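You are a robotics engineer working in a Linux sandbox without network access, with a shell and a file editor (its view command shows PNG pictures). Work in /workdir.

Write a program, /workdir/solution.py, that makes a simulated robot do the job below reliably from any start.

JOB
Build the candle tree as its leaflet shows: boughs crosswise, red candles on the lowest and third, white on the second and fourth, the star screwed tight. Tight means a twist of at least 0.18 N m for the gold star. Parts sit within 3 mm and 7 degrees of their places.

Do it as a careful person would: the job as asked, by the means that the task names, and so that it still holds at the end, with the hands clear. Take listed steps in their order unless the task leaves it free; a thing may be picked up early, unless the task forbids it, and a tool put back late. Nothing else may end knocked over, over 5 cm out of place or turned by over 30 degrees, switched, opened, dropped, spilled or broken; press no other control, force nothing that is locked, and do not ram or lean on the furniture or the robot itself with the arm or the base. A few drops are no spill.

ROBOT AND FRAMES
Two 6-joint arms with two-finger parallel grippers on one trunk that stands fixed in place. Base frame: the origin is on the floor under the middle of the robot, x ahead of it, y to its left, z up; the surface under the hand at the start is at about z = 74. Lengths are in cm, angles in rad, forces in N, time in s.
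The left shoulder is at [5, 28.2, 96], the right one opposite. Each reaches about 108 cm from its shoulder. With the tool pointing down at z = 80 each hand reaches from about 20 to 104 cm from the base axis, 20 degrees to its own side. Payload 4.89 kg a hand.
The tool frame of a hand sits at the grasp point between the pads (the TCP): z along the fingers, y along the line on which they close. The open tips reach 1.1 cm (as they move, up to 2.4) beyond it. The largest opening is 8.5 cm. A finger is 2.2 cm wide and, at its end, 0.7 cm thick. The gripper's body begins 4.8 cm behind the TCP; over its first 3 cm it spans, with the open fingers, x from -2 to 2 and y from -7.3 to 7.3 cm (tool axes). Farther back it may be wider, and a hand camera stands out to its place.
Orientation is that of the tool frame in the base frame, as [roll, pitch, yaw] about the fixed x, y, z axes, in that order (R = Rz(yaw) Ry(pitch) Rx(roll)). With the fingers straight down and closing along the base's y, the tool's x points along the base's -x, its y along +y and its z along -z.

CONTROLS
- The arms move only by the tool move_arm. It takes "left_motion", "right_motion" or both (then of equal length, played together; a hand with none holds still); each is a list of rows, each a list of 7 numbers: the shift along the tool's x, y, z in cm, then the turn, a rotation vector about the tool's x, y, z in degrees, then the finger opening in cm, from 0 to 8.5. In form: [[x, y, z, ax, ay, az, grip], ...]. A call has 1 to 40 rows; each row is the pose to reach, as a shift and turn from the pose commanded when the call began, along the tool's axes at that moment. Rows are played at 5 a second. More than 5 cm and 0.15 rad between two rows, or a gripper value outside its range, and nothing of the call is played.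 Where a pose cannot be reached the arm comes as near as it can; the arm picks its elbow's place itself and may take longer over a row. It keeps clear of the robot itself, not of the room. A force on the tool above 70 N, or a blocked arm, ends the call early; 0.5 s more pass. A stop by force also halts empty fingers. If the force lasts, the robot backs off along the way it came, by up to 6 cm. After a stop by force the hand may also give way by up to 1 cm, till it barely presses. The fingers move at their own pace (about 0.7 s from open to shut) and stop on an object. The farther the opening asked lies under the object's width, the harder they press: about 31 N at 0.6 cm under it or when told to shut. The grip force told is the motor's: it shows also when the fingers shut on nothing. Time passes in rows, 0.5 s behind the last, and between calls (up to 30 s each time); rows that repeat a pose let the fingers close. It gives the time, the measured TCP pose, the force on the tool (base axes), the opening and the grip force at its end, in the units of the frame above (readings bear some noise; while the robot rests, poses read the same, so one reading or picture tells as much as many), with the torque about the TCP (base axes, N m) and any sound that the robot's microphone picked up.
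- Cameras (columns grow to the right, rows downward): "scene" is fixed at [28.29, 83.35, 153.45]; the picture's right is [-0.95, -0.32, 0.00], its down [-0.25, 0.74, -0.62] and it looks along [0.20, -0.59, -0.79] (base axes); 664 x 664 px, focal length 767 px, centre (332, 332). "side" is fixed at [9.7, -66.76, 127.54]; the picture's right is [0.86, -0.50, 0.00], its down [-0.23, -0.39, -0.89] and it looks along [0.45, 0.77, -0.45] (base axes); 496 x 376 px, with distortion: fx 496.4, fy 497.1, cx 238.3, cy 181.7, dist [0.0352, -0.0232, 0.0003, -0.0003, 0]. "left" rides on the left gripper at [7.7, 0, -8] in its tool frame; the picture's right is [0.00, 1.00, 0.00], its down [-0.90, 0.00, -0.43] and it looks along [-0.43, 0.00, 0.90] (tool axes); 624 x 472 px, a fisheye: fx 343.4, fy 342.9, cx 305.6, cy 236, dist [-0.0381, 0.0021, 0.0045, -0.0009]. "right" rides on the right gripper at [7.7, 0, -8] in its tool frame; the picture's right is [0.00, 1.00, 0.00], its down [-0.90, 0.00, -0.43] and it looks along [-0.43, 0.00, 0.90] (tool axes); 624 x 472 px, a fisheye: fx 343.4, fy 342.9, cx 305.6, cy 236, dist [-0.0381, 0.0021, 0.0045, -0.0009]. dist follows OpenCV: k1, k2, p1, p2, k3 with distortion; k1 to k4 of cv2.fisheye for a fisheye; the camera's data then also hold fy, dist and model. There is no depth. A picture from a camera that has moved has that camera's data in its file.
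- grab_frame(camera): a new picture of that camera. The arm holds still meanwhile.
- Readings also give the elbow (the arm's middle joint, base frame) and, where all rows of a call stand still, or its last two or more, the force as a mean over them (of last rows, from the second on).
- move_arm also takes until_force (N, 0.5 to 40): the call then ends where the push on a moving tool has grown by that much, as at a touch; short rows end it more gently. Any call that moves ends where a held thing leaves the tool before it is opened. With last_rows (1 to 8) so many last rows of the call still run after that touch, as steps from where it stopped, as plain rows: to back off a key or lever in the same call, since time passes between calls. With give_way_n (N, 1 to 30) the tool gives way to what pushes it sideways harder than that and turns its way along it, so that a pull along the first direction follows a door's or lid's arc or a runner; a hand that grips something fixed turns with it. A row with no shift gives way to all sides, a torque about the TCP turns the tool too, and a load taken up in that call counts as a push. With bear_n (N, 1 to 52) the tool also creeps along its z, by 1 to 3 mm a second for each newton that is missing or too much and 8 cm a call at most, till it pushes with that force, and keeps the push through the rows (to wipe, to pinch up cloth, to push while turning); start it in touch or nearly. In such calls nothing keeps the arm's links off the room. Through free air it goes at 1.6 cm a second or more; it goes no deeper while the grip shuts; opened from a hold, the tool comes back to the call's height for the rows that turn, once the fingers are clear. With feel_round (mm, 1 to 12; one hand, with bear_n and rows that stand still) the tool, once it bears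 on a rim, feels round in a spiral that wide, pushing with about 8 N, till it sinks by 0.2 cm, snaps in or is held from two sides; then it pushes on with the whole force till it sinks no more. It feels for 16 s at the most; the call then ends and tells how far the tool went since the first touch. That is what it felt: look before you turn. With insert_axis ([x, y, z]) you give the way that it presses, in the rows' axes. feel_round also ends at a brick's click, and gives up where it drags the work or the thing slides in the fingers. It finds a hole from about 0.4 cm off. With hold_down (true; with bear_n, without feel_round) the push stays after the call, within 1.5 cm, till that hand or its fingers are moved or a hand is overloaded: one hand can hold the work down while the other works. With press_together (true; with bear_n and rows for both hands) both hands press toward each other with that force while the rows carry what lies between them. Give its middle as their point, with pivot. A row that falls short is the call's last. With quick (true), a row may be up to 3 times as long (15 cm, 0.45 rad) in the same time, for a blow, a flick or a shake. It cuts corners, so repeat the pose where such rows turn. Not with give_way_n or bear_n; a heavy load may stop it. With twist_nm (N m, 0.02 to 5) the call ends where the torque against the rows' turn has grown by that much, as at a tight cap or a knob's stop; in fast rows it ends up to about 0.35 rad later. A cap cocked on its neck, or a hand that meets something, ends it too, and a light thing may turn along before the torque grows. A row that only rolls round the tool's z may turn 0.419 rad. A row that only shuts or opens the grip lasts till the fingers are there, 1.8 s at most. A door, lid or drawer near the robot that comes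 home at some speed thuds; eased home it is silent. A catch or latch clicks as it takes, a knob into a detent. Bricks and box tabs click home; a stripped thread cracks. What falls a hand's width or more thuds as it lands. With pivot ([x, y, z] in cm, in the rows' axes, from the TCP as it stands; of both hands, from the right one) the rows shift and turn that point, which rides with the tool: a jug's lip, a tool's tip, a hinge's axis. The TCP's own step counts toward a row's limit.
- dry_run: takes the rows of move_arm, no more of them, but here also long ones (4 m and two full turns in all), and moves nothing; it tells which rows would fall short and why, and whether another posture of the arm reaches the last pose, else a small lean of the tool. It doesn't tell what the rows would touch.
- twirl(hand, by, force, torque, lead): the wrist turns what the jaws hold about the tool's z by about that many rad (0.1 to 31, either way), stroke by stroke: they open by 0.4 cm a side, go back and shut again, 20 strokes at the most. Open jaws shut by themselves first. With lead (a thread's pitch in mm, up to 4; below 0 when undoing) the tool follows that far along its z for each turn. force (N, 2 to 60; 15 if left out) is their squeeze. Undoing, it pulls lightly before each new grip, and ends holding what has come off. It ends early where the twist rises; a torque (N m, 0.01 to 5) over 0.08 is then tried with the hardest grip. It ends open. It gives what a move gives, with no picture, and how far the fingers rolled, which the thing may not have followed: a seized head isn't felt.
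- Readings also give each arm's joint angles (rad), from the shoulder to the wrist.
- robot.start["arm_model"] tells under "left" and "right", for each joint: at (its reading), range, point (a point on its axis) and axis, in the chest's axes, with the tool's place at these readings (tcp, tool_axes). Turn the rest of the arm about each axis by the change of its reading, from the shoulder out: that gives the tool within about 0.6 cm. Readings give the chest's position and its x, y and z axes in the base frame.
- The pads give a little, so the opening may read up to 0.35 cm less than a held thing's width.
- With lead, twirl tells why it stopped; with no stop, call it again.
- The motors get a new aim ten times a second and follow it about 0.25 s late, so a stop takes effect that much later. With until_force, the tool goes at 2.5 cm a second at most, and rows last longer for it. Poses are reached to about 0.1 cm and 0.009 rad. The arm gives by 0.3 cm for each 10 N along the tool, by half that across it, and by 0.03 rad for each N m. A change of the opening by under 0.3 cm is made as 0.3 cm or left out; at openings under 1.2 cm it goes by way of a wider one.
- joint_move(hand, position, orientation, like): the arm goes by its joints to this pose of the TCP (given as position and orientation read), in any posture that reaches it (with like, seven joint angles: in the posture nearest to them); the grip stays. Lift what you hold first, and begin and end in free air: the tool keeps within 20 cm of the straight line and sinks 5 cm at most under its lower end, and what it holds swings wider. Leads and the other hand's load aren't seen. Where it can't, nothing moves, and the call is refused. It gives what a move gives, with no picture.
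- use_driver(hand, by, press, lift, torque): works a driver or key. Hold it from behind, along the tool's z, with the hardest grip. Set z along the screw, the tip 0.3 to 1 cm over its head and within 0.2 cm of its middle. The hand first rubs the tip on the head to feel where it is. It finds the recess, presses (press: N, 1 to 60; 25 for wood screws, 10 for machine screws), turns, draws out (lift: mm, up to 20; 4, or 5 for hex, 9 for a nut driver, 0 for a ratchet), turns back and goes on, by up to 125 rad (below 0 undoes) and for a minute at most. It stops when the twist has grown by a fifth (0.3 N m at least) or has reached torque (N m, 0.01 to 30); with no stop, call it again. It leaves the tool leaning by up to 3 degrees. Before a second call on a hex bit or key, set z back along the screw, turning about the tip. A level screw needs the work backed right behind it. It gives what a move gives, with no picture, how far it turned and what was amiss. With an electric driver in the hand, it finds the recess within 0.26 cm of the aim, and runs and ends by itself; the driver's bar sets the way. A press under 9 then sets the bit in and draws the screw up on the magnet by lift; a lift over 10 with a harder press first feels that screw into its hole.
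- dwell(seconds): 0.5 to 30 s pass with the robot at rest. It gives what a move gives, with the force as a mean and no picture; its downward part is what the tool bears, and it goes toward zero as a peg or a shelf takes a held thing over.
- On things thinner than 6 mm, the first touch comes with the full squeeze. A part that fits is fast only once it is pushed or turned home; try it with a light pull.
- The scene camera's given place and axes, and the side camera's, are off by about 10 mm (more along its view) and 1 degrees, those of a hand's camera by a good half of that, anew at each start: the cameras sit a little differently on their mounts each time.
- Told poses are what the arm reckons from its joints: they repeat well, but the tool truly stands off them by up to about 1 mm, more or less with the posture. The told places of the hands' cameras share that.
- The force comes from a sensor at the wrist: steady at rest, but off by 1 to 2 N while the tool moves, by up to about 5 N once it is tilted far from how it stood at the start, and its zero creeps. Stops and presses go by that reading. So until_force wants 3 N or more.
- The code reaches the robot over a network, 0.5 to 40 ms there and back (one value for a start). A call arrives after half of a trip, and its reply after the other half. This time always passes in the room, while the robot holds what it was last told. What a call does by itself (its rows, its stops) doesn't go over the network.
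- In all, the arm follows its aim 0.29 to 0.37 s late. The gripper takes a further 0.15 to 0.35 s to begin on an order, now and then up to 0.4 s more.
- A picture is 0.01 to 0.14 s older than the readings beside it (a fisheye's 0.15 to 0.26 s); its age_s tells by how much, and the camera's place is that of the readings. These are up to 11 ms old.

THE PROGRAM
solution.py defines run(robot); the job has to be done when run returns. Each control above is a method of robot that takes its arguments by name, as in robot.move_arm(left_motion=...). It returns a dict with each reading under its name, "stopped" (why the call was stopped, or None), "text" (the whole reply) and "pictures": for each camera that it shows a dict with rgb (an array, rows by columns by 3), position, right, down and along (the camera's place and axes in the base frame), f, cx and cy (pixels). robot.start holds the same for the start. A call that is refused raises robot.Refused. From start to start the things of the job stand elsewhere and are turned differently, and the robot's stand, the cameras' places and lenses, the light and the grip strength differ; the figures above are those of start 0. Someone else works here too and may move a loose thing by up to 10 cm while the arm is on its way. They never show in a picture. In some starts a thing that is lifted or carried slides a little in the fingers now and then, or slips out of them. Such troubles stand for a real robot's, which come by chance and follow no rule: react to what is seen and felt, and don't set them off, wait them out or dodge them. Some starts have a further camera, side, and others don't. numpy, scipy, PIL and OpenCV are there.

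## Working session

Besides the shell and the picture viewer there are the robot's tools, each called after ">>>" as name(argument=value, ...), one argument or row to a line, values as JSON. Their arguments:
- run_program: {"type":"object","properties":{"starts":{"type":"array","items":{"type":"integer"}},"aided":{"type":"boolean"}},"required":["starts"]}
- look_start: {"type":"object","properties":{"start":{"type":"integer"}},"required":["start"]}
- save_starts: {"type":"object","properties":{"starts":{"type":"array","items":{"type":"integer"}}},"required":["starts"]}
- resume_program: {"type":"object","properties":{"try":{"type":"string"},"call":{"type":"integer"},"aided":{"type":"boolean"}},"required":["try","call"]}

Start 0 reads:
clock: 0.0
left_position: [67.82, 24.18, 99.84]
left_orientation: [-3.141, 0.0, -3.14]
left_ft_force: [0.0, 0.0, 0.0]
left_ft_torque: [0.0, 0.0, 0.0]
left_width: 8.53
left_finger_force: 0.1
left_joint angles: [0.072, 0.374, 0.0, 1.496, 1.869, 1.571, 0.072]
left_elbow: [21.39, 40.19, 135.61]
right_position: [47.77, -29.31, 109.59]
right_orientation: [3.142, 0.0, -3.141]
right_ft_force: [0.0, 0.0, 0.0]
right_ft_torque: [0.0, 0.0, 0.0]
right_width: 8.53
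right_finger_force: 0.1
right_joint angles: [-0.017, -0.176, 0.0, 1.85, 1.674, 1.571, -0.017]
right_elbow: [-1.41, -41.2, 137.8]
chest position: [0.01, -0.02, 95.99]
chest axes: [[1.0, 0.0004, 0.0], [-0.0004, 1.0, 0.0], [0.0, 0.0, 1.0]]
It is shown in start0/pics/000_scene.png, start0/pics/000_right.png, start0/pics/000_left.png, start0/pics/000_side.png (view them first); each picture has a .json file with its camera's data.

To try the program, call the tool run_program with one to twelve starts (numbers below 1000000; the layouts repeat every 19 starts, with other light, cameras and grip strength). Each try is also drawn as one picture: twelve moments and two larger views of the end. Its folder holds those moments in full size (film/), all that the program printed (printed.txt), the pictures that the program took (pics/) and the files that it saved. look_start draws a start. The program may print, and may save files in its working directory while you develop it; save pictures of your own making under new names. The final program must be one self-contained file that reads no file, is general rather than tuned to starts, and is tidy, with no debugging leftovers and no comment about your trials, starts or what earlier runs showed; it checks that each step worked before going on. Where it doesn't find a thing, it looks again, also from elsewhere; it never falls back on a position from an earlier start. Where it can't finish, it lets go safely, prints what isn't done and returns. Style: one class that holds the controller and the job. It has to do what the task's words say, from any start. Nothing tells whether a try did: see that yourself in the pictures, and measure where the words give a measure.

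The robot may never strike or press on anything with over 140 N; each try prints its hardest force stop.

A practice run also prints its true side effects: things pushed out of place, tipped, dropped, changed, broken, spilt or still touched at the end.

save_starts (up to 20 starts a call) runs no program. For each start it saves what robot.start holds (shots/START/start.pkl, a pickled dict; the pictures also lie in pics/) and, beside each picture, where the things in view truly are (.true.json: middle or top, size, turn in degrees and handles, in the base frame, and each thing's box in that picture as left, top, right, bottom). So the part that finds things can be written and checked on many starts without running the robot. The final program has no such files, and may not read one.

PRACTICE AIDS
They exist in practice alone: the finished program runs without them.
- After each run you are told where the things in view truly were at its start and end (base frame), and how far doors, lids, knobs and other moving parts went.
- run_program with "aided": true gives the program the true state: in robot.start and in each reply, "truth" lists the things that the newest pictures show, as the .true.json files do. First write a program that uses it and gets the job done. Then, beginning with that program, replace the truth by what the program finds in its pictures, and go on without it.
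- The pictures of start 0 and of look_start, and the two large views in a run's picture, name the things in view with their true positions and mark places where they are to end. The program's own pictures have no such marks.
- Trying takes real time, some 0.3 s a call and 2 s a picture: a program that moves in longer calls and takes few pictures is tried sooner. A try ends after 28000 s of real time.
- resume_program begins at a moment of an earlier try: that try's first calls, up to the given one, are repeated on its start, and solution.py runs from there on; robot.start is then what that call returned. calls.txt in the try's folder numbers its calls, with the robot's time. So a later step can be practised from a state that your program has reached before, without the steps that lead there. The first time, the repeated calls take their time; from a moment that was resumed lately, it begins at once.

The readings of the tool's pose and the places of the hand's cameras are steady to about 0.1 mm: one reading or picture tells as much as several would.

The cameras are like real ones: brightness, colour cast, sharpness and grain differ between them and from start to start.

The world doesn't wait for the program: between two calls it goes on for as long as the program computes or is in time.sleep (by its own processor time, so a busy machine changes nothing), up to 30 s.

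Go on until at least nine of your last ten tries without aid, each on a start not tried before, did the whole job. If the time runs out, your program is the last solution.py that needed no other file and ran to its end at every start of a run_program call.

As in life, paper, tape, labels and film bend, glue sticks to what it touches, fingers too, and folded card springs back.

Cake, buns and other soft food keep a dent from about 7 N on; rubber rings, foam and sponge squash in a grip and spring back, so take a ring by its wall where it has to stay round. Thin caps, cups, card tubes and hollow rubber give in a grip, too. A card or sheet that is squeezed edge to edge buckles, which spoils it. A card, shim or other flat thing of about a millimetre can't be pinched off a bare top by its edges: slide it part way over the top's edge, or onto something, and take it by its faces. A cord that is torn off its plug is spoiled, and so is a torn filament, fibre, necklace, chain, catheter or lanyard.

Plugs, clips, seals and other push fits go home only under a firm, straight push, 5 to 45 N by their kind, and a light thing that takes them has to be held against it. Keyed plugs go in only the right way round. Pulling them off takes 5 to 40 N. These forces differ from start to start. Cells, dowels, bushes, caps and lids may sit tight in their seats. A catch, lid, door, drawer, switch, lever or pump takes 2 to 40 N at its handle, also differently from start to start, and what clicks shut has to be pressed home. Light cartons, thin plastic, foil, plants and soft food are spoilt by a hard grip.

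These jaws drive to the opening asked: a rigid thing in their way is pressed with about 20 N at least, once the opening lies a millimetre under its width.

```bash
cd /workdir; ls -laR . | head -60; for f in start0/pics/*.json; do echo $f; cat $f; echo; done; nproc; free -g; python3 -c "import cv2, numpy, scipy; print(cv2.__version__, numpy.__version__, scipy.__version__)"
```

```text
.:
total 16
drwxr-xr-x  4 agent agent 4096 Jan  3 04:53 .
drwxr-xr-x 22 root  root  4096 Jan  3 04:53 ..
drwxr-xr-x  2 agent agent 4096 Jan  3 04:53 pics
drwxr-xr-x  3 agent agent 4096 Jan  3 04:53 start0

./pics:
total 8
drwxr-xr-x 2 agent agent 4096 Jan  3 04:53 .
drwxr-xr-x 4 agent agent 4096 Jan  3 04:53 ..

./start0:
total 12
drwxr-xr-x 3 agent agent 4096 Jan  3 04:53 .
drwxr-xr-x 4 agent agent 4096 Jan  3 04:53 ..
drwxr-xr-x 2 agent agent 4096 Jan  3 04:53 pics

./start0/pics:
total 1952
drwxr-xr-x 2 agent agent   4096 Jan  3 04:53 .
drwxr-xr-x 3 agent agent   4096 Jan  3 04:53 ..
-rw-r--r-- 1 agent agent    265 Jan  1  1970 000_left.json
-rw-r--r-- 1 agent agent 493472 Jan  1  1970 000_left.png
-rw-r--r-- 1 agent agent    272 Jan  1  1970 000_right.json
-rw-r--r-- 1 agent agent 449443 Jan  1  1970 000_right.png
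-rw-r--r-- 1 agent agent    196 Jan  1  1970 000_scene.json
-rw-r--r-- 1 agent agent 744178 Jan  1  1970 000_scene.png
-rw-r--r-- 1 agent agent    274 Jan  1  1970 000_side.json
-rw-r--r-- 1 agent agent 280706 Jan  1  1970 000_side.png
start0/pics/000_left.json
{"position": [60.14, 24.15, 107.73], "right": [-0.0012, 1.0, 0.0002], "down": [0.9028, 0.001, 0.43], "along": [0.43, 0.0007, -0.9028], "f": 343.4, "cx": 305.6, "cy": 236.0, "fy": 342.9, "dist": [-0.0381, 0.0021, 0.0045, -0.0009], "model": "fisheye", "age_s": 0.176}
start0/pics/000_right.json
{"position": [40.15, -29.36, 117.49], "right": [-0.0003, 1.0, 0.0013], "down": [0.9028, -0.0003, 0.4301], "along": [0.4301, 0.0013, -0.9028], "f": 343.4, "cx": 305.6, "cy": 236.0, "fy": 342.9, "dist": [-0.0381, 0.0021, 0.0045, -0.0009], "model": "fisheye", "age_s": 0.232}
start0/pics/000_scene.json
{"position": [28.29, 83.35, 153.45], "right": [-0.9469, -0.3216, 0.0], "down": [-0.2525, 0.7433, -0.6195], "along": [0.1993, -0.5866, -0.785], "f": 767.0, "cx": 332.0, "cy": 332.0, "age_s": 0.095}
start0/pics/000_side.json
{"position": [9.7, -66.76, 127.54], "right": [0.8649, -0.5019, 0.0], "down": [-0.2258, -0.3891, -0.8931], "along": [0.4482, 0.7725, -0.4498], "f": 496.4, "cx": 238.3, "cy": 181.7, "fy": 497.1, "dist": [0.0352, -0.0232, 0.0003, -0.0003, 0], "model": "radial", "age_s": 0.052}
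2
               total        used        free      shared  buff/cache   available
Mem:               3           0           3           0           0           3
Swap:              0           0           0
4.12.0 2.3.5 1.16.1
```

View /workdir/start0/pics/000_scene.png

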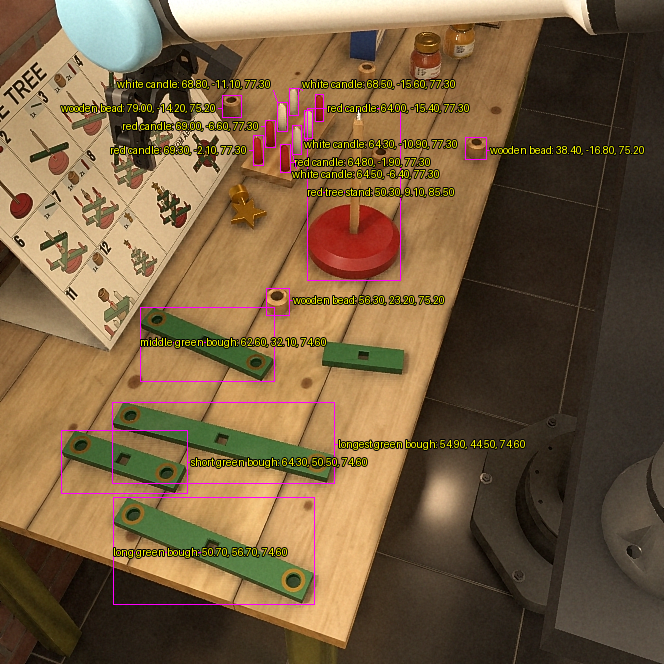

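View /workdir/start0/pics/000_right.png

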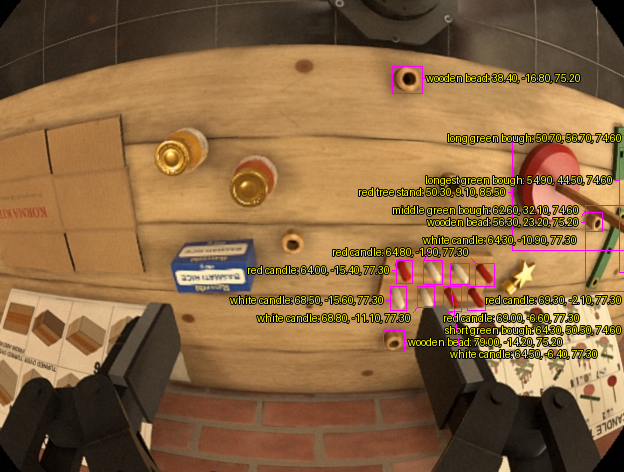

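View /workdir/start0/pics/000_left.png

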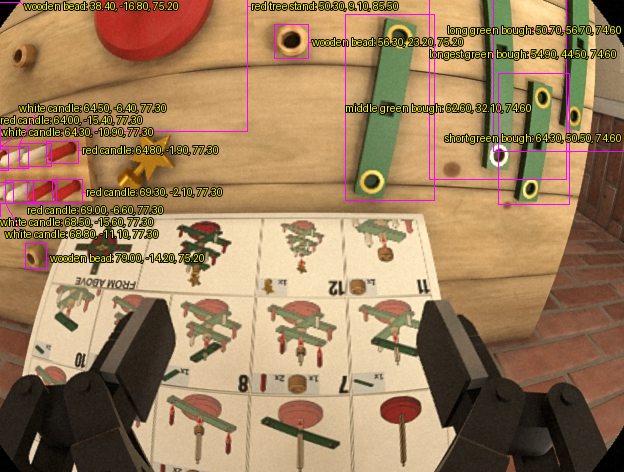

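View /workdir/start0/pics/000_side.png

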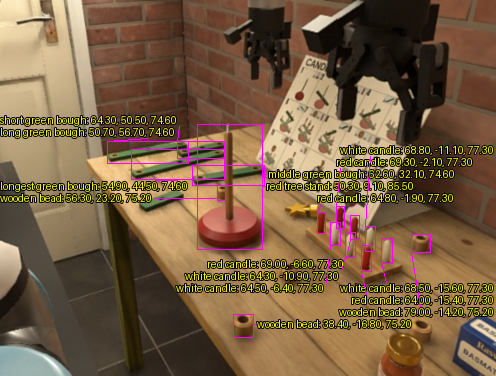

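>>> save_starts(
  starts=[0,1,2,3,4,5,6,7,8,9,10,11,12,13,14,15,16,17,18],
)

```text
shots/0: start.pkl, pics/000_scene.true.json, pics/000_right.true.json, pics/000_left.true.json, pics/000_side.true.json
shots/1: start.pkl, pics/000_scene.true.json, pics/000_right.true.json, pics/000_left.true.json, pics/000_side.true.json
shots/2: start.pkl, pics/000_scene.true.json, pics/000_right.true.json, pics/000_left.true.json, pics/000_side.true.json
shots/3: start.pkl, pics/000_scene.true.json, pics/000_right.true.json, pics/000_left.true.json, pics/000_side.true.json
shots/4: start.pkl, pics/000_scene.true.json, pics/000_right.true.json, pics/000_left.true.json, pics/000_side.true.json
shots/5: start.pkl, pics/000_scene.true.json, pics/000_right.true.json, pics/000_left.true.json, pics/000_side.true.json
shots/6: start.pkl, pics/000_scene.true.json, pics/000_right.true.json, pics/000_left.true.json, pics/000_side.true.json
shots/7: start.pkl, pics/000_scene.true.json, pics/000_right.true.json, pics/000_left.true.json, pics/000_side.true.json
shots/8: start.pkl, pics/000_scene.true.json, pics/000_right.true.json, pics/000_left.true.json, pics/000_side.true.json
shots/9: start.pkl, pics/000_scene.true.json, pics/000_right.true.json, pics/000_left.true.json, pics/000_side.true.json
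shots/10: start.pkl, pics/000_scene.true.json, pics/000_right.true.json, pics/000_left.true.json, pics/000_side.true.json
shots/11: start.pkl, pics/000_scene.true.json, pics/000_right.true.json, pics/000_left.true.json, pics/000_side.true.json
shots/12: start.pkl, pics/000_scene.true.json, pics/000_right.true.json, pics/000_left.true.json, pics/000_side.true.json
shots/13: start.pkl, pics/000_scene.true.json, pics/000_right.true.json, pics/000_left.true.json, pics/000_side.true.json
shots/14: start.pkl, pics/000_scene.true.json, pics/000_right.true.json, pics/000_left.true.json, pics/000_side.true.json
shots/15: start.pkl, pics/000_scene.true.json, pics/000_right.true.json, pics/000_left.true.json, pics/000_side.true.json
shots/16: start.pkl, pics/000_scene.true.json, pics/000_right.true.json, pics/000_left.true.json, pics/000_side.true.json
shots/17: start.pkl, pics/000_scene.true.json, pics/000_right.true.json, pics/000_left.true.json, pics/000_side.true.json
shots/18: start.pkl, pics/000_scene.true.json, pics/000_right.true.json, pics/000_left.true.json, pics/000_side.true.json
```

```bash
cd /workdir; ls -la shots/0 shots/0/pics; for f in shots/0/pics/*.true.json; do echo $f; cat $f; echo; done; python3 -c "
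import pickle
d=pickle.load(open('shots/0/start.pkl','rb'))
for k,v in d.items():
    if k=='pictures':
        for c,p in v.items(): print(c,{a:(b if a!='rgb' else b.shape) for a,b in p.items()})
    else: print(k,repr(v))
"
```

```text
shots/0:
total 3584
drwxr-xr-x  3 agent agent    4096 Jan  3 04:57 .
drwxr-xr-x 21 agent agent    4096 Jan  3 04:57 ..
drwxr-xr-x  2 agent agent    4096 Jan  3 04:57 pics
-rw-r--r--  1 agent agent 3654673 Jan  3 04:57 start.pkl

shots/0/pics:
total 1960
drwxr-xr-x 2 agent agent   4096 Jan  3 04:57 .
drwxr-xr-x 3 agent agent   4096 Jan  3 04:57 ..
-rw-r--r-- 1 agent agent    265 Jan  1  1970 000_left.json
-rw-r--r-- 1 agent agent 488453 Jan  1  1970 000_left.png
-rw-r--r-- 1 agent agent   2621 Jan  1  1970 000_left.true.json
-rw-r--r-- 1 agent agent    272 Jan  1  1970 000_right.json
-rw-r--r-- 1 agent agent 442450 Jan  1  1970 000_right.png
-rw-r--r-- 1 agent agent   2643 Jan  1  1970 000_right.true.json
-rw-r--r-- 1 agent agent    196 Jan  1  1970 000_scene.json
-rw-r--r-- 1 agent agent 758759 Jan  1  1970 000_scene.png
-rw-r--r-- 1 agent agent   2641 Jan  1  1970 000_scene.true.json
-rw-r--r-- 1 agent agent    274 Jan  1  1970 000_side.json
-rw-r--r-- 1 agent agent 265591 Jan  1  1970 000_side.png
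-rw-r--r-- 1 agent agent   2645 Jan  1  1970 000_side.true.json
shots/0/pics/000_left.true.json
{"time_s": 0.0, "things": [{"name": "red tree stand", "centre": [50.3, 9.1, 85.5], "size": [13.0, 13.0, 23.1], "yaw": 103.0, "tilt": 0, "foot_top_z": [74.0, 97.1], "box": [-59, -135, 247, 131]}, {"name": "longest green bough", "centre": [54.9, 44.5, 74.6], "size": [26.0, 3.0, 1.2], "yaw": 3.0, "tilt": 0, "foot_top_z": [74.0, 75.2], "box": [429, -74, 566, 179]}, {"name": "red candle", "centre": [64.8, -1.9, 77.3], "size": [1.3, 1.3, 5.4], "yaw": 87.0, "tilt": 0, "foot_top_z": [74.6, 80.0], "box": [46, 141, 78, 163]}, {"name": "red candle", "centre": [69.0, -6.6, 77.3], "size": [1.3, 1.3, 5.4], "yaw": 87.0, "tilt": 0, "foot_top_z": [74.6, 80.0], "box": [27, 180, 56, 202]}, {"name": "wooden bead", "centre": [56.3, 23.2, 75.2], "size": [3.0, 3.0, 2.5], "yaw": 64.0, "tilt": 0, "foot_top_z": [74.0, 76.5], "box": [274, 24, 308, 58]}, {"name": "long green bough", "centre": [50.7, 56.7, 74.6], "size": [22.0, 3.0, 1.2], "yaw": -4.0, "tilt": 0, "foot_top_z": [74.0, 75.2], "box": [493, -71, 646, 151]}, {"name": "white candle", "centre": [64.3, -10.9, 77.3], "size": [1.3, 1.3, 5.4], "yaw": 87.0, "tilt": 0, "foot_top_z": [74.6, 80.0], "box": [-3, 146, 28, 168]}, {"name": "white candle", "centre": [68.5, -15.6, 77.3], "size": [1.3, 1.3, 5.4], "yaw": 87.0, "tilt": 0, "foot_top_z": [74.6, 80.0], "box": [-14, 182, 13, 203]}, {"name": "wooden bead", "centre": [38.4, -16.8, 75.2], "size": [3.0, 3.0, 2.5], "yaw": 76.0, "tilt": 0, "foot_top_z": [74.0, 76.5], "box": [-17, -42, 20, 2]}, {"name": "middle green bough", "centre": [62.6, 32.1, 74.6], "size": [18.0, 3.0, 1.2], "yaw": -8.0, "tilt": 0, "foot_top_z": [74.0, 75.2], "box": [345, 14, 434, 200]}, {"name": "red candle", "centre": [64.0, -15.4, 77.3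], "size": [1.3, 1.3, 5.4], "yaw": 87.0, "tilt": 0, "foot_top_z": [74.6, 80.0], "box": [-21, 149, 8, 170]}, {"name": "red candle", "centre": [69.3, -2.1, 77.3], "size": [1.3, 1.3, 5.4], "yaw": 87.0, "tilt": 0, "foot_top_z": [74.6, 80.0], "box": [52, 179, 82, 202]}, {"name": "wooden bead", "centre": [79.0, -14.2, 75.2], "size": [3.0, 3.0, 2.5], "yaw": -139.0, "tilt": 0, "foot_top_z": [74.0, 76.5], "box": [25, 243, 46, 268]}, {"name": "short green bough", "centre": [64.3, 50.5, 74.6], "size": [14.0, 3.0, 1.2], "yaw": 0.0, "tilt": 0, "foot_top_z": [74.0, 75.2], "box": [498, 73, 569, 204]}, {"name": "white candle", "centre": [64.5, -6.4, 77.3], "size": [1.3, 1.3, 5.4], "yaw": 87.0, "tilt": 0, "foot_top_z": [74.6, 80.0], "box": [19, 143, 51, 166]}, {"name": "white candle", "centre": [68.8, -11.1, 77.3], "size": [1.3, 1.3, 5.4], "yaw": 87.0, "tilt": 0, "foot_top_z": [74.6, 80.0], "box": [5, 180, 33, 203]}]}
shots/0/pics/000_right.true.json
{"time_s": 0.0, "things": [{"name": "red tree stand", "centre": [50.3, 9.1, 85.5], "size": [13.0, 13.0, 23.1], "yaw": 103.0, "tilt": 0, "foot_top_z": [74.0, 97.1], "box": [512, 135, 650, 250]}, {"name": "longest green bough", "centre": [54.9, 44.5, 74.6], "size": [26.0, 3.0, 1.2], "yaw": 3.0, "tilt": 0, "foot_top_z": [74.0, 75.2], "box": [619, 147, 665, 272]}, {"name": "red candle", "centre": [64.8, -1.9, 77.3], "size": [1.3, 1.3, 5.4], "yaw": 87.0, "tilt": 0, "foot_top_z": [74.6, 80.0], "box": [475, 263, 494, 286]}, {"name": "red candle", "centre": [69.0, -6.6, 77.3], "size": [1.3, 1.3, 5.4], "yaw": 87.0, "tilt": 0, "foot_top_z": [74.6, 80.0], "box": [443, 286, 461, 311]}, {"name": "wooden bead", "centre": [56.3, 23.2, 75.2], "size": [3.0, 3.0, 2.5], "yaw": 64.0, "tilt": 0, "foot_top_z": [74.0, 76.5], "box": [585, 212, 602, 231]}, {"name":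 "long green bough", "centre": [50.7, 56.7, 74.6], "size": [22.0, 3.0, 1.2], "yaw": -4.0, "tilt": 0, "foot_top_z": [74.0, 75.2], "box": [647, 154, 680, 247]}, {"name": "white candle", "centre": [64.3, -10.9, 77.3], "size": [1.3, 1.3, 5.4], "yaw": 87.0, "tilt": 0, "foot_top_z": [74.6, 80.0], "box": [423, 260, 442, 284]}, {"name": "white candle", "centre": [68.5, -15.6, 77.3], "size": [1.3, 1.3, 5.4], "yaw": 87.0, "tilt": 0, "foot_top_z": [74.6, 80.0], "box": [390, 286, 406, 310]}, {"name": "wooden bead", "centre": [38.4, -16.8, 75.2], "size": [3.0, 3.0, 2.5], "yaw": 76.0, "tilt": 0, "foot_top_z": [74.0, 76.5], "box": [392, 66, 422, 93]}, {"name": "middle green bough", "centre": [62.6, 32.1, 74.6], "size": [18.0, 3.0, 1.2], "yaw": -8.0, "tilt": 0, "foot_top_z": [74.0, 75.2], "box": [585, 205, 627, 291]}, {"name": "red candle", "centre": [64.0, -15.4, 77.3], "size": [1.3, 1.3, 5.4], "yaw": 87.0, "tilt": 0, "foot_top_z": [74.6, 80.0], "box": [396, 260, 412, 283]}, {"name": "red candle", "centre": [69.3, -2.1, 77.3], "size": [1.3, 1.3, 5.4], "yaw": 87.0, "tilt": 0, "foot_top_z": [74.6, 80.0], "box": [467, 286, 485, 310]}, {"name": "wooden bead", "centre": [79.0, -14.2, 75.2], "size": [3.0, 3.0, 2.5], "yaw": -139.0, "tilt": 0, "foot_top_z": [74.0, 76.5], "box": [383, 330, 404, 351]}, {"name": "short green bough", "centre": [64.3, 50.5, 74.6], "size": [14.0, 3.0, 1.2], "yaw": 0.0, "tilt": 0, "foot_top_z": [74.0, 75.2], "box": [630, 226, 657, 283]}, {"name": "white candle", "centre": [64.5, -6.4, 77.3], "size": [1.3, 1.3, 5.4], "yaw": 87.0, "tilt": 0, "foot_top_z": [74.6, 80.0], "box": [450, 263, 469, 284]}, {"name": "white candle", "centre": [68.8, -11.1, 77.3], "size": [1.3, 1.3, 5.4], "yaw": 87.0, "tilt": 0, "foot_top_z": [74.6, 80.0], "box": [417, 286, 434, 307]}]}
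shots/0/pics/000_scene.true.json
{"time_s": 0.0, "things": [{"name": "red tree stand", "centre": [50.3, 9.1, 85.5], "size": [13.0, 13.0, 23.1], "yaw": 103.0, "tilt": 0, "foot_top_z": [74.0, 97.1], "box": [307, 108, 400, 280]}, {"name": "longest green bough", "centre": [54.9, 44.5, 74.6], "size": [26.0, 3.0, 1.2], "yaw": 3.0, "tilt": 0, "foot_top_z": [74.0, 75.2], "box": [112, 402, 334, 483]}, {"name": "red candle", "centre": [64.8, -1.9, 77.3], "size": [1.3, 1.3, 5.4], "yaw": 87.0, "tilt": 0, "foot_top_z": [74.6, 80.0], "box": [280, 144, 290, 172]}, {"name": "red candle", "centre": [69.0, -6.6, 77.3], "size": [1.3, 1.3, 5.4], "yaw": 87.0, "tilt": 0, "foot_top_z": [74.6, 80.0], "box": [265, 120, 275, 147]}, {"name": "wooden bead", "centre": [56.3, 23.2, 75.2], "size": [3.0, 3.0, 2.5], "yaw": 64.0, "tilt": 0, "foot_top_z": [74.0, 76.5], "box": [266, 288, 289, 315]}, {"name": "long green bough", "centre": [50.7, 56.7, 74.6], "size": [22.0, 3.0, 1.2], "yaw": -4.0, "tilt": 0, "foot_top_z": [74.0, 75.2], "box": [113, 497, 314, 604]}, {"name": "white candle", "centre": [64.3, -10.9, 77.3], "size": [1.3, 1.3, 5.4], "yaw": 87.0, "tilt": 0, "foot_top_z": [74.6, 80.0], "box": [304, 110, 312, 138]}, {"name": "white candle", "centre": [68.5, -15.6, 77.3], "size": [1.3, 1.3, 5.4], "yaw": 87.0, "tilt": 0, "foot_top_z": [74.6, 80.0], "box": [289, 88, 298, 115]}, {"name": "wooden bead", "centre": [38.4, -16.8, 75.2], "size": [3.0, 3.0, 2.5], "yaw": 76.0, "tilt": 0, "foot_top_z": [74.0, 76.5], "box": [465, 137, 486, 159]}, {"name": "middle green bough", "centre": [62.6, 32.1, 74.6], "size": [18.0, 3.0, 1.2], "yaw": -8.0, "tilt": 0, "foot_top_z": [74.0, 75.2], "box": [140, 307, 274, 381]}, {"name": "red candle", "centre": [64.0, -15.4, 77.3], "size": [1.3, 1.3, 5.4], "yaw": 87.0, "tilt": 0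, "foot_top_z": [74.6, 80.0], "box": [315, 94, 323, 121]}, {"name": "red candle", "centre": [69.3, -2.1, 77.3], "size": [1.3, 1.3, 5.4], "yaw": 87.0, "tilt": 0, "foot_top_z": [74.6, 80.0], "box": [253, 135, 263, 165]}, {"name": "wooden bead", "centre": [79.0, -14.2, 75.2], "size": [3.0, 3.0, 2.5], "yaw": -139.0, "tilt": 0, "foot_top_z": [74.0, 76.5], "box": [222, 95, 241, 117]}, {"name": "short green bough", "centre": [64.3, 50.5, 74.6], "size": [14.0, 3.0, 1.2], "yaw": 0.0, "tilt": 0, "foot_top_z": [74.0, 75.2], "box": [61, 430, 187, 493]}, {"name": "white candle", "centre": [64.5, -6.4, 77.3], "size": [1.3, 1.3, 5.4], "yaw": 87.0, "tilt": 0, "foot_top_z": [74.6, 80.0], "box": [292, 125, 301, 154]}, {"name": "white candle", "centre": [68.8, -11.1, 77.3], "size": [1.3, 1.3, 5.4], "yaw": 87.0, "tilt": 0, "foot_top_z": [74.6, 80.0], "box": [277, 102, 287, 131]}]}
shots/0/pics/000_side.true.json
{"time_s": 0.0, "things": [{"name": "red tree stand", "centre": [50.3, 9.1, 85.5], "size": [13.0, 13.0, 23.1], "yaw": 103.0, "tilt": 0, "foot_top_z": [74.0, 97.1], "box": [197, 124, 262, 249]}, {"name": "longest green bough", "centre": [54.9, 44.5, 74.6], "size": [26.0, 3.0, 1.2], "yaw": 3.0, "tilt": 0, "foot_top_z": [74.0, 75.2], "box": [131, 149, 224, 179]}, {"name": "red candle", "centre": [64.8, -1.9, 77.3], "size": [1.3, 1.3, 5.4], "yaw": 87.0, "tilt": 0, "foot_top_z": [74.6, 80.0], "box": [317, 212, 325, 233]}, {"name": "red candle", "centre": [69.0, -6.6, 77.3], "size": [1.3, 1.3, 5.4], "yaw": 87.0, "tilt": 0, "foot_top_z": [74.6, 80.0], "box": [350, 215, 359, 239]}, {"name": "wooden bead", "centre": [56.3, 23.2, 75.2], "size": [3.0, 3.0, 2.5], "yaw": 64.0, "tilt": 0, "foot_top_z": [74.0, 76.5], "box": [217, 185, 225, 200]}, {"name": "long green bough", "centre": [50.7, 56.7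, 74.6], "size": [22.0, 3.0, 1.2], "yaw": -4.0, "tilt": 0, "foot_top_z": [74.0, 75.2], "box": [107, 141, 188, 163]}, {"name": "white candle", "centre": [64.3, -10.9, 77.3], "size": [1.3, 1.3, 5.4], "yaw": 87.0, "tilt": 0, "foot_top_z": [74.6, 80.0], "box": [345, 232, 355, 257]}, {"name": "white candle", "centre": [68.5, -15.6, 77.3], "size": [1.3, 1.3, 5.4], "yaw": 87.0, "tilt": 0, "foot_top_z": [74.6, 80.0], "box": [381, 238, 392, 263]}, {"name": "wooden bead", "centre": [38.4, -16.8, 75.2], "size": [3.0, 3.0, 2.5], "yaw": 76.0, "tilt": 0, "foot_top_z": [74.0, 76.5], "box": [233, 314, 253, 337]}, {"name": "middle green bough", "centre": [62.6, 32.1, 74.6], "size": [18.0, 3.0, 1.2], "yaw": -8.0, "tilt": 0, "foot_top_z": [74.0, 75.2], "box": [192, 165, 264, 185]}, {"name": "red candle", "centre": [64.0, -15.4, 77.3], "size": [1.3, 1.3, 5.4], "yaw": 87.0, "tilt": 0, "foot_top_z": [74.6, 80.0], "box": [361, 245, 371, 271]}, {"name": "red candle", "centre": [69.3, -2.1, 77.3], "size": [1.3, 1.3, 5.4], "yaw": 87.0, "tilt": 0, "foot_top_z": [74.6, 80.0], "box": [336, 206, 344, 228]}, {"name": "wooden bead", "centre": [79.0, -14.2, 75.2], "size": [3.0, 3.0, 2.5], "yaw": -139.0, "tilt": 0, "foot_top_z": [74.0, 76.5], "box": [411, 234, 430, 252]}, {"name": "short green bough", "centre": [64.3, 50.5, 74.6], "size": [14.0, 3.0, 1.2], "yaw": 0.0, "tilt": 0, "foot_top_z": [74.0, 75.2], "box": [177, 141, 224, 158]}, {"name": "white candle", "centre": [64.5, -6.4, 77.3], "size": [1.3, 1.3, 5.4], "yaw": 87.0, "tilt": 0, "foot_top_z": [74.6, 80.0], "box": [330, 222, 340, 245]}, {"name": "white candle", "centre": [68.8, -11.1, 77.3], "size": [1.3, 1.3, 5.4], "yaw": 87.0, "tilt": 0, "foot_top_z": [74.6, 80.0], "box": [365, 226, 375, 251]}]}
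stopped None
text 'clock: 0.0\nleft_position: [67.82, 24.18, 99.84]\nleft_orientation: [-3.141, 0.0, -3.14]\nleft_ft_force: [0.0, 0.0, 0.0]\nleft_ft_torque: [0.0, 0.0, 0.0]\nleft_width: 8.53\nleft_finger_force: 0.1\nleft_joint angles: [0.072, 0.374, 0.0, 1.496, 1.869, 1.571, 0.072]\nleft_elbow: [21.39, 40.19, 135.61]\nright_position: [47.77, -29.31, 109.59]\nright_orientation: [3.142, 0.0, -3.141]\nright_ft_force: [0.0, 0.0, 0.0]\nright_ft_torque: [0.0, 0.0, 0.0]\nright_width: 8.53\nright_finger_force: 0.1\nright_joint angles: [-0.017, -0.176, 0.0, 1.85, 1.674, 1.571, -0.017]\nright_elbow: [-1.41, -41.2, 137.8]\nchest position: [0.01, -0.02, 95.99]\nchest axes: [[1.0, 0.0004, 0.0], [-0.0004, 1.0, 0.0], [0.0, 0.0, 1.0]]'
clock 0.0
left_position [67.82, 24.18, 99.84]
left_orientation [-3.141, 0.0, -3.14]
left_ft_force [0.0, 0.0, 0.0]
left_ft_torque [0.0, 0.0, 0.0]
left_width 8.53
left_finger_force 0.1
left_joint angles [0.072, 0.374, 0.0, 1.496, 1.869, 1.571, 0.072]
left_elbow [21.39, 40.19, 135.61]
right_position [47.77, -29.31, 109.59]
right_orientation [3.142, 0.0, -3.141]
right_ft_force [0.0, 0.0, 0.0]
right_ft_torque [0.0, 0.0, 0.0]
right_width 8.53
right_finger_force 0.1
right_joint angles [-0.017, -0.176, 0.0, 1.85, 1.674, 1.571, -0.017]
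right_elbow [-1.41, -41.2, 137.8]
chest position [0.01, -0.02, 95.99]
chest axes [[1.0, 0.0004, 0.0], [-0.0004, 1.0, 0.0], [0.0, 0.0, 1.0]]
scene {'position': array([ 28.29,  83.35, 153.45]), 'right': array([-0.9469, -0.3216,  0.    ]), 'down': array([-0.2525,  0.7433, -0.6195]), 'along': array([ 0.1993, -0.5866, -0.785 ]), 'f': 767.0, 'cx': 332.0, 'cy': 332.0, 'age_s': 0.095, 'rgb': (664, 664, 3)}
right {'position': array([ 40.15, -29.36, 117.49]), 'right': array([-3.0e-04,  1.0e+00,  1.3e-03]), 'down': array([ 9.028e-01, -3.000e-04,  4.301e-01]), 'along': array([ 0.4301,  0.0013, -0.9028]), 'f': 343.4, 'cx': 305.6, 'cy': 236.0, 'fy': 342.9, 'dist': array([-0.0381,  0.0021,  0.0045, -0.0009]), 'model': 'fisheye', 'age_s': 0.232, 'rgb': (472, 624, 3)}
left {'position': array([ 60.14,  24.15, 107.73]), 'right': array([-1.2e-03,  1.0e+00,  2.0e-04]), 'down': array([0.9028, 0.001 , 0.43  ]), 'along': array([ 4.300e-01,  7.000e-04, -9.028e-01]), 'f': 343.4, 'cx': 305.6, 'cy': 236.0, 'fy': 342.9, 'dist': array([-0.0381,  0.0021,  0.0045, -0.0009]), 'model': 'fisheye', 'age_s': 0.176, 'rgb': (472, 624, 3)}
side {'position': array([  9.7 , -66.76, 127.54]), 'right': array([ 0.8649, -0.5019,  0.    ]), 'down': array([-0.2258, -0.3891, -0.8931]), 'along': array([ 0.4482,  0.7725, -0.4498]), 'f': 496.4, 'cx': 238.3, 'cy': 181.7, 'fy': 497.1, 'dist': array([ 0.0352, -0.0232,  0.0003, -0.0003,  0.    ]), 'model': 'radial', 'age_s': 0.052, 'rgb': (376, 496, 3)}
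arm_model {'left': {'at': [0.07138, 0.37298, 0.0, 1.4961, 1.86872, 1.57062, 0.07208], 'range': [[-2.96706, 2.96706], [-1.65806, 1.95477], [0.0, 0.0], [0.03491, 2.86234], [-1.15192, 4.76475], [-2.96706, 2.96706], [-3.05433, 3.05433]], 'point': [[6.0, 42.0, 0.0], [5.02, 28.23, 0.0], [5.02, 28.23, 0.0], [21.4, 40.2, 39.58], [58.77, 37.52, 28.06], [57.86, 24.86, 28.06], [67.83, 24.14, 18.06]], 'axis': [[0.0, 0.0, -1.0], [0.0713, 0.9975, 0.0], [0.0, 0.0, 0.0], [0.0713, 0.9975, 0.0], [-0.0713, -0.9975, 0.0], [0.9975, -0.0713, -0.0003], [0.0003, 0.0001, 1.0]], 'slides': [False, False, False, False, False, False, False], 'tcp': [67.83, 24.14, 3.85], 'tool_axes': [[-1.0, -0.0007, 0.0003], [-0.0007, 1.0, -0.0001], [-0.0003, -0.0001, -1.0]]}, 'right': {'at': [-0.01798, -0.17628, 0.0, 1.85022, 1.6736, 1.56992, -0.01763], 'range': [[-2.96706, 2.96706], [-1.65806, 1.95477], [0.0, 0.0], [0.03491, 2.86234], [-1.15192, 4.76475], [-2.96706, 2.96706], [-3.05433, 3.05433]], 'point': [[6.0, -42.0, 0.0], [6.25, -28.2, 0.0], [6.25, -28.2, 0.0], [-1.44, -41.17, 41.84], [37.55, -41.87, 37.8], [37.77, -29.17, 37.8], [47.77, -29.34, 27.8]], 'axis': [[0.0, 0.0, 1.0], [0.0179, 0.9998, 0.0], [0.0, 0.0, 0.0], [0.0179, 0.9998, 0.0], [-0.0179, -0.9998, 0.0], [-0.9998, 0.0179, 0.0004], [-0.0004, 0.0008, -1.0]], 'slides': [False, False, False, False, False, False, False], 'tcp': [47.76, -29.33, 13.59], 'tool_axes': [[-1.0, 0.0003, 0.0004], [0.0003, 1.0, 0.0008], [-0.0004, 0.0008, -1.0]]}}
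```

```bash
cd /workdir; mkdir -p dev; cat > dev/mont.py <<'E'
import cv2, numpy as np, sys
def mont(files, cols, out, scale=1.0, labels=None):
    ims=[cv2.imread(f) if isinstance(f,str) else f for f in files]
    ims=[cv2.resize(i,None,fx=scale,fy=scale,interpolation=cv2.INTER_AREA if scale<1 else cv2.INTER_CUBIC) for i in ims]
    h=max(i.shape[0] for i in ims); w=max(i.shape[1] for i in ims)
    rows=(len(ims)+cols-1)//cols
    M=np.zeros((rows*h,cols*w,3),np.uint8)
    for k,i in enumerate(ims):
        r,c=divmod(k,cols); M[r*h:r*h+i.shape[0],c*w:c*w+i.shape[1]]=i
        lab=labels[k] if labels else (files[k] if isinstance(files[k],str) else str(k))
        cv2.putText(M,str(lab)[-32:],(c*w+3,r*h+14),0,0.45,(0,255,255),1)
    cv2.imwrite(out,M)
if __name__=='__main__':
    mont(sys.argv[4:],int(sys.argv[2]),sys.argv[1],float(sys.argv[3]))
E
python3 dev/mont.py dev/m1.png 3 0.85 shots/{0,1,2,3,4,5,6,7,8}/pics/000_scene.png
python3 dev/mont.py dev/m2.png 4 0.7 shots/{9,10,11,12,13,14,15,16,17,18}/pics/000_scene.png
python3 - <<'E'
import json,glob,pickle
for s in range(19):
    d=pickle.load(open(f'shots/{s}/start.pkl','rb'))
    seen={}
    for f in glob.glob(f'shots/{s}/pics/*.true.json'):
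        for t in json.load(open(f))['things']:
            seen[(t['name'],tuple(t['centre']))]=t
    print('==',s,d['left_position'],d['right_position'],d['chest position'],d['pictures']['scene']['position'],len(seen))
    print('  '+'; '.join(f"{k[0].replace('green ','').replace('wooden ','')} {k[1][0]},{k[1][1]},{t['foot_top_z'][0]} y{t['yaw']:.0f}" for k,t in sorted(seen.items()) if 'candle' not in k[0]))
    c=[t for k,t in seen.items() if 'candle' in k[0]]
    import numpy as np
    print('  candles',len(c),np.mean([t['centre'] for t in c],0).round(1),c[0]['yaw'])
E
```

```text
== 0 [67.82, 24.18, 99.84] [47.77, -29.31, 109.59] [0.01, -0.02, 95.99] [ 28.29  83.35 153.45] 16
  long bough 50.7,56.7,74.0 y-4; longest bough 54.9,44.5,74.0 y3; middle bough 62.6,32.1,74.0 y-8; red tree stand 50.3,9.1,74.0 y103; short bough 64.3,50.5,74.0 y0; bead 38.4,-16.8,74.0 y76; bead 56.3,23.2,74.0 y64; bead 79.0,-14.2,74.0 y-139
  candles 8 [66.6 -8.8 77.3] 87.0
== 1 [58.18, 29.26, 104.14] [52.73, -19.03, 104.49] [-0.0, -0.01, 95.99] [ 14.41 -37.41 157.91] 16
  long bough 44.2,62.2,74.0 y168; longest bough 47.0,49.3,74.0 y5; middle bough 61.2,27.5,74.0 y-68; red tree stand 45.4,18.3,74.0 y96; short bough 50.1,55.3,74.0 y0; bead 43.1,5.6,74.0 y-6; bead 43.7,-0.4,74.0 y-51; bead 52.0,-13.5,74.0 y12
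  candles 8 [60.4 -6.  77.3] 90.0
== 2 [61.12, 24.11, 100.07] [55.64, -26.59, 105.49] [-0.01, 0.01, 96.0] [  6.66 115.35 156.5 ] 16
  long bough 48.0,54.8,74.0 y-2; longest bough 45.4,46.7,74.0 y9; middle bough 50.6,39.0,74.0 y-3; red tree stand 46.0,18.0,74.0 y-168; short bough 46.2,31.8,74.0 y175; bead 45.8,5.5,74.0 y53; bead 51.0,-28.8,74.0 y-136; bead 56.9,1.2,74.0 y28
  candles 8 [ 59.7 -12.8  77.3] 82.0
== 3 [54.06, 14.84, 110.08] [62.21, -28.27, 101.64] [0.01, -0.0, 96.0] [ -0.33  76.52 145.69] 16
  long bough 47.9,50.9,74.0 y-1; longest bough 54.8,39.1,74.0 y1; middle bough 49.2,26.1,74.0 y-1; red tree stand 51.3,13.0,74.0 y138; short bough 52.2,45.1,74.0 y0; bead 34.5,24.4,74.0 y115; bead 44.9,-26.7,74.0 y2; bead 50.2,-24.1,74.0 y-123
  candles 8 [ 60.9 -17.   77.3] 90.0
== 4 [52.96, 36.29, 108.52] [63.87, -21.17, 109.12] [0.0, -0.0, 95.99] [ 22.07 -35.46 162.13] 16
  long bough 43.8,63.3,74.0 y5; longest bough 64.6,55.3,74.0 y-3; middle bough 57.2,36.4,74.0 y79; red tree stand 55.8,18.0,74.0 y-95; short bough 64.6,41.0,74.0 y98; bead 38.6,4.6,74.0 y-167; bead 49.0,35.0,74.0 y-145; bead 59.2,-14.9,74.0 y-31
  candles 8 [54.8 -1.2 77.3] 69.0
== 5 [58.45, 31.03, 106.85] [54.23, -14.6, 104.94] [-0.01, 0.01, 95.99] [ -0.49  96.45 138.08] 16
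  long bough 44.6,61.7,74.0 y-5; longest bough 38.8,49.8,74.0 y1; middle bough 39.9,43.7,74.0 y9; red tree stand 45.3,25.1,74.0 y123; short bough 38.8,55.1,74.0 y-5; bead 30.3,-18.5,74.0 y61; bead 32.8,12.2,74.0 y-166; bead 49.4,-23.4,74.0 y-108
  candles 8 [51.4 -4.4 77.3] 92.0
== 6 [49.45, 26.36, 100.12] [55.08, -10.25, 104.55] [0.0, 0.0, 96.0] [ -0.86  76.16 156.73] 16
  long bough 35.2,61.6,74.0 y0; longest bough 38.0,48.8,74.0 y-3; middle bough 46.1,40.3,74.0 y4; red tree stand 42.1,16.9,74.0 y85; short bough 41.8,55.7,74.0 y-10; bead 31.0,-3.9,74.0 y135; bead 32.1,30.1,74.0 y103; bead 37.2,-16.5,74.0 y-39
  candles 8 [50.4 -4.8 77.3] 93.0
== 7 [69.67, 39.76, 102.25] [58.44, -17.39, 105.29] [-0.01, 0.0, 95.99] [  34.37 -102.53  208.98] 16
  long bough 52.8,53.8,74.0 y5; longest bough 46.5,46.0,74.0 y10; middle bough 46.0,38.3,74.0 y-3; red tree stand 45.1,16.5,74.0 y-88; short bough 36.4,29.8,74.0 y-149; bead 40.7,-7.8,74.0 y97; bead 43.0,3.8,74.0 y45; bead 53.6,-25.3,74.0 y105
  candles 8 [ 57.  -11.5  77.3] 88.0
== 8 [58.03, 33.64, 102.02] [59.59, -15.78, 100.95] [-0.0, 0.0, 95.99] [-31.1   94.07 173.84] 16
  long bough 48.2,57.3,74.0 y3; longest bough 45.6,44.0,74.0 y1; middle bough 37.7,37.0,74.0 y6; red tree stand 52.6,24.0,74.0 y-152; short bough 45.8,50.2,74.0 y-11; bead 32.5,-22.1,74.0 y153; bead 40.0,15.8,74.0 y144; bead 56.9,5.6,74.0 y-178
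  candles 8 [ 53.2 -10.   77.3] 106.0
== 9 [62.14, 28.2, 109.92] [54.17, -14.42, 107.17] [0.02, -0.01, 95.98] [  8.02 -30.67 169.16] 16
  long bough 63.0,56.1,74.0 y3; longest bough 55.6,44.9,74.0 y2; middle bough 49.0,37.0,74.0 y-11; red tree stand 61.2,23.1,74.0 y152; short bough 57.1,50.7,74.0 y-1; bead 44.3,2.0,74.0 y-176; bead 48.5,12.5,74.0 y-58; bead 51.5,-27.0,74.0 y-158
  candles 8 [ 58.3 -10.1  77.3] 63.0
== 10 [54.45, 38.05, 103.33] [56.0, -3.35, 105.38] [-0.0, -0.0, 95.99] [ 15.83  96.87 149.29] 16
  long bough 42.6,67.3,74.0 y2; longest bough 57.3,54.7,74.0 y-4; middle bough 38.8,41.7,74.0 y24; red tree stand 38.8,27.1,74.0 y178; short bough 48.1,62.2,74.0 y-1; bead 39.7,15.1,74.0 y147; bead 49.8,23.3,74.0 y-102; bead 61.2,-17.7,74.0 y5
  candles 8 [51.8 -4.2 77.3] 73.0
== 11 [68.51, 39.18, 100.98] [55.05, -10.53, 99.41] [-0.01, 0.01, 96.0] [ 71.74 -51.07 156.71] 16
  long bough 57.6,61.0,74.0 y-1; longest bough 60.9,49.9,74.0 y2; middle bough 54.9,44.2,74.0 y-2; red tree stand 63.8,12.4,74.0 y167; short bough 50.5,55.8,74.0 y1; bead 40.9,9.5,74.0 y104; bead 51.4,25.3,74.0 y94; bead 51.9,-3.2,74.0 y141
  candles 8 [65.4 -6.  77.3] 90.0
== 12 [68.09, 35.64, 106.66] [52.1, -20.69, 108.08] [-0.01, 0.02, 96.01] [ 10.09  74.55 144.71] 16
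  long bough 52.8,51.5,74.0 y-4; longest bough 57.3,44.6,74.0 y174; middle bough 50.1,32.9,74.0 y-38; red tree stand 51.6,13.7,74.0 y58; short bough 64.8,28.1,74.0 y-90; bead 49.6,1.1,74.0 y38; bead 50.2,-12.8,74.0 y-9; bead 62.2,1.2,74.0 y-20
  candles 8 [ 59.7 -19.4  77.3] 93.0
== 13 [63.0, 17.24, 104.94] [64.81, -42.25, 103.5] [0.0, 0.01, 95.99] [ -5.62  71.83 148.98] 16
  long bough 47.7,52.0,74.0 y2; longest bough 52.1,40.1,74.0 y-2; middle bough 43.8,28.3,74.0 y-27; red tree stand 56.6,2.4,74.0 y-180; short bough 47.3,46.7,74.0 y1; bead 39.3,4.2,74.0 y44; bead 45.3,-1.1,74.0 y-158; bead 46.5,-7.1,74.0 y-73
  candles 8 [ 52.6 -20.4  77.3] 88.0
== 14 [61.21, 24.28, 102.23] [61.34, -32.56, 100.05] [-0.01, -0.01, 96.0] [  7.92  71.95 158.05] 16
  long bough 50.8,60.5,74.0 y0; longest bough 53.8,48.5,74.0 y-170; middle bough 50.8,35.3,74.0 y175; red tree stand 54.7,15.8,74.0 y-135; short bough 53.0,55.4,74.0 y0; bead 41.4,5.3,74.0 y121; bead 52.6,-3.0,74.0 y-50; bead 54.5,-12.1,74.0 y-177
  candles 8 [63.8 -6.6 77.3] 85.0
== 15 [60.55, 27.5, 100.73] [54.89, -11.25, 110.01] [-0.01, 0.02, 95.99] [  5.55  89.15 158.12] 16
  long bough 44.1,67.2,74.0 y-4; longest bough 41.8,53.6,74.0 y-1; middle bough 46.3,47.0,74.0 y0; red tree stand 34.8,34.9,74.0 y155; short bough 41.9,59.8,74.0 y-1; bead 31.8,-12.3,74.0 y-121; bead 39.3,-11.9,74.0 y0; bead 44.2,-8.2,74.0 y-81
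  candles 8 [46.   5.3 77.3] 54.0
== 16 [61.66, 13.44, 101.93] [64.69, -29.36, 109.0] [0.01, 0.01, 95.99] [ 18.86 -39.42 168.46] 16
  long bough 42.6,45.6,74.0 y4; longest bough 56.2,38.3,74.0 y-4; middle bough 64.3,22.1,74.0 y-92; red tree stand 53.6,10.6,74.0 y-2; short bough 42.0,11.7,74.0 y-88; bead 43.6,-32.8,74.0 y160; bead 52.3,-0.9,74.0 y-41; bead 75.5,-21.2,74.0 y131
  candles 8 [ 55.5 -24.   77.3] 119.0
== 17 [59.26, 21.88, 107.1] [69.14, -39.11, 103.3] [0.0, 0.0, 96.02] [ 36.23 -51.5  169.96] 16
  long bough 47.5,52.7,74.0 y175; longest bough 50.2,34.9,74.0 y-15; middle bough 53.7,21.6,74.0 y-14; red tree stand 56.8,7.2,74.0 y-75; short bough 39.9,44.3,74.0 y-174; bead 39.3,-8.8,74.0 y22; bead 43.3,5.8,74.0 y-18; bead 67.8,-29.5,74.0 y-152
  candles 8 [ 58.8 -12.6  77.3] 102.0
== 18 [62.87, 28.32, 101.58] [58.45, -25.78, 104.28] [0.01, -0.01, 96.0] [ 13.1  -34.39 165.2 ] 16
  long bough 42.3,51.9,74.0 y-3; longest bough 62.3,30.9,74.0 y88; middle bough 36.9,2.4,74.0 y-75; red tree stand 52.8,8.9,74.0 y2; short bough 46.1,39.6,74.0 y9; bead 43.6,-20.3,74.0 y138; bead 50.9,-4.5,74.0 y2; bead 53.7,-28.6,74.0 y-106
  candles 8 [ 60.6 -15.1  77.3] 96.0
```

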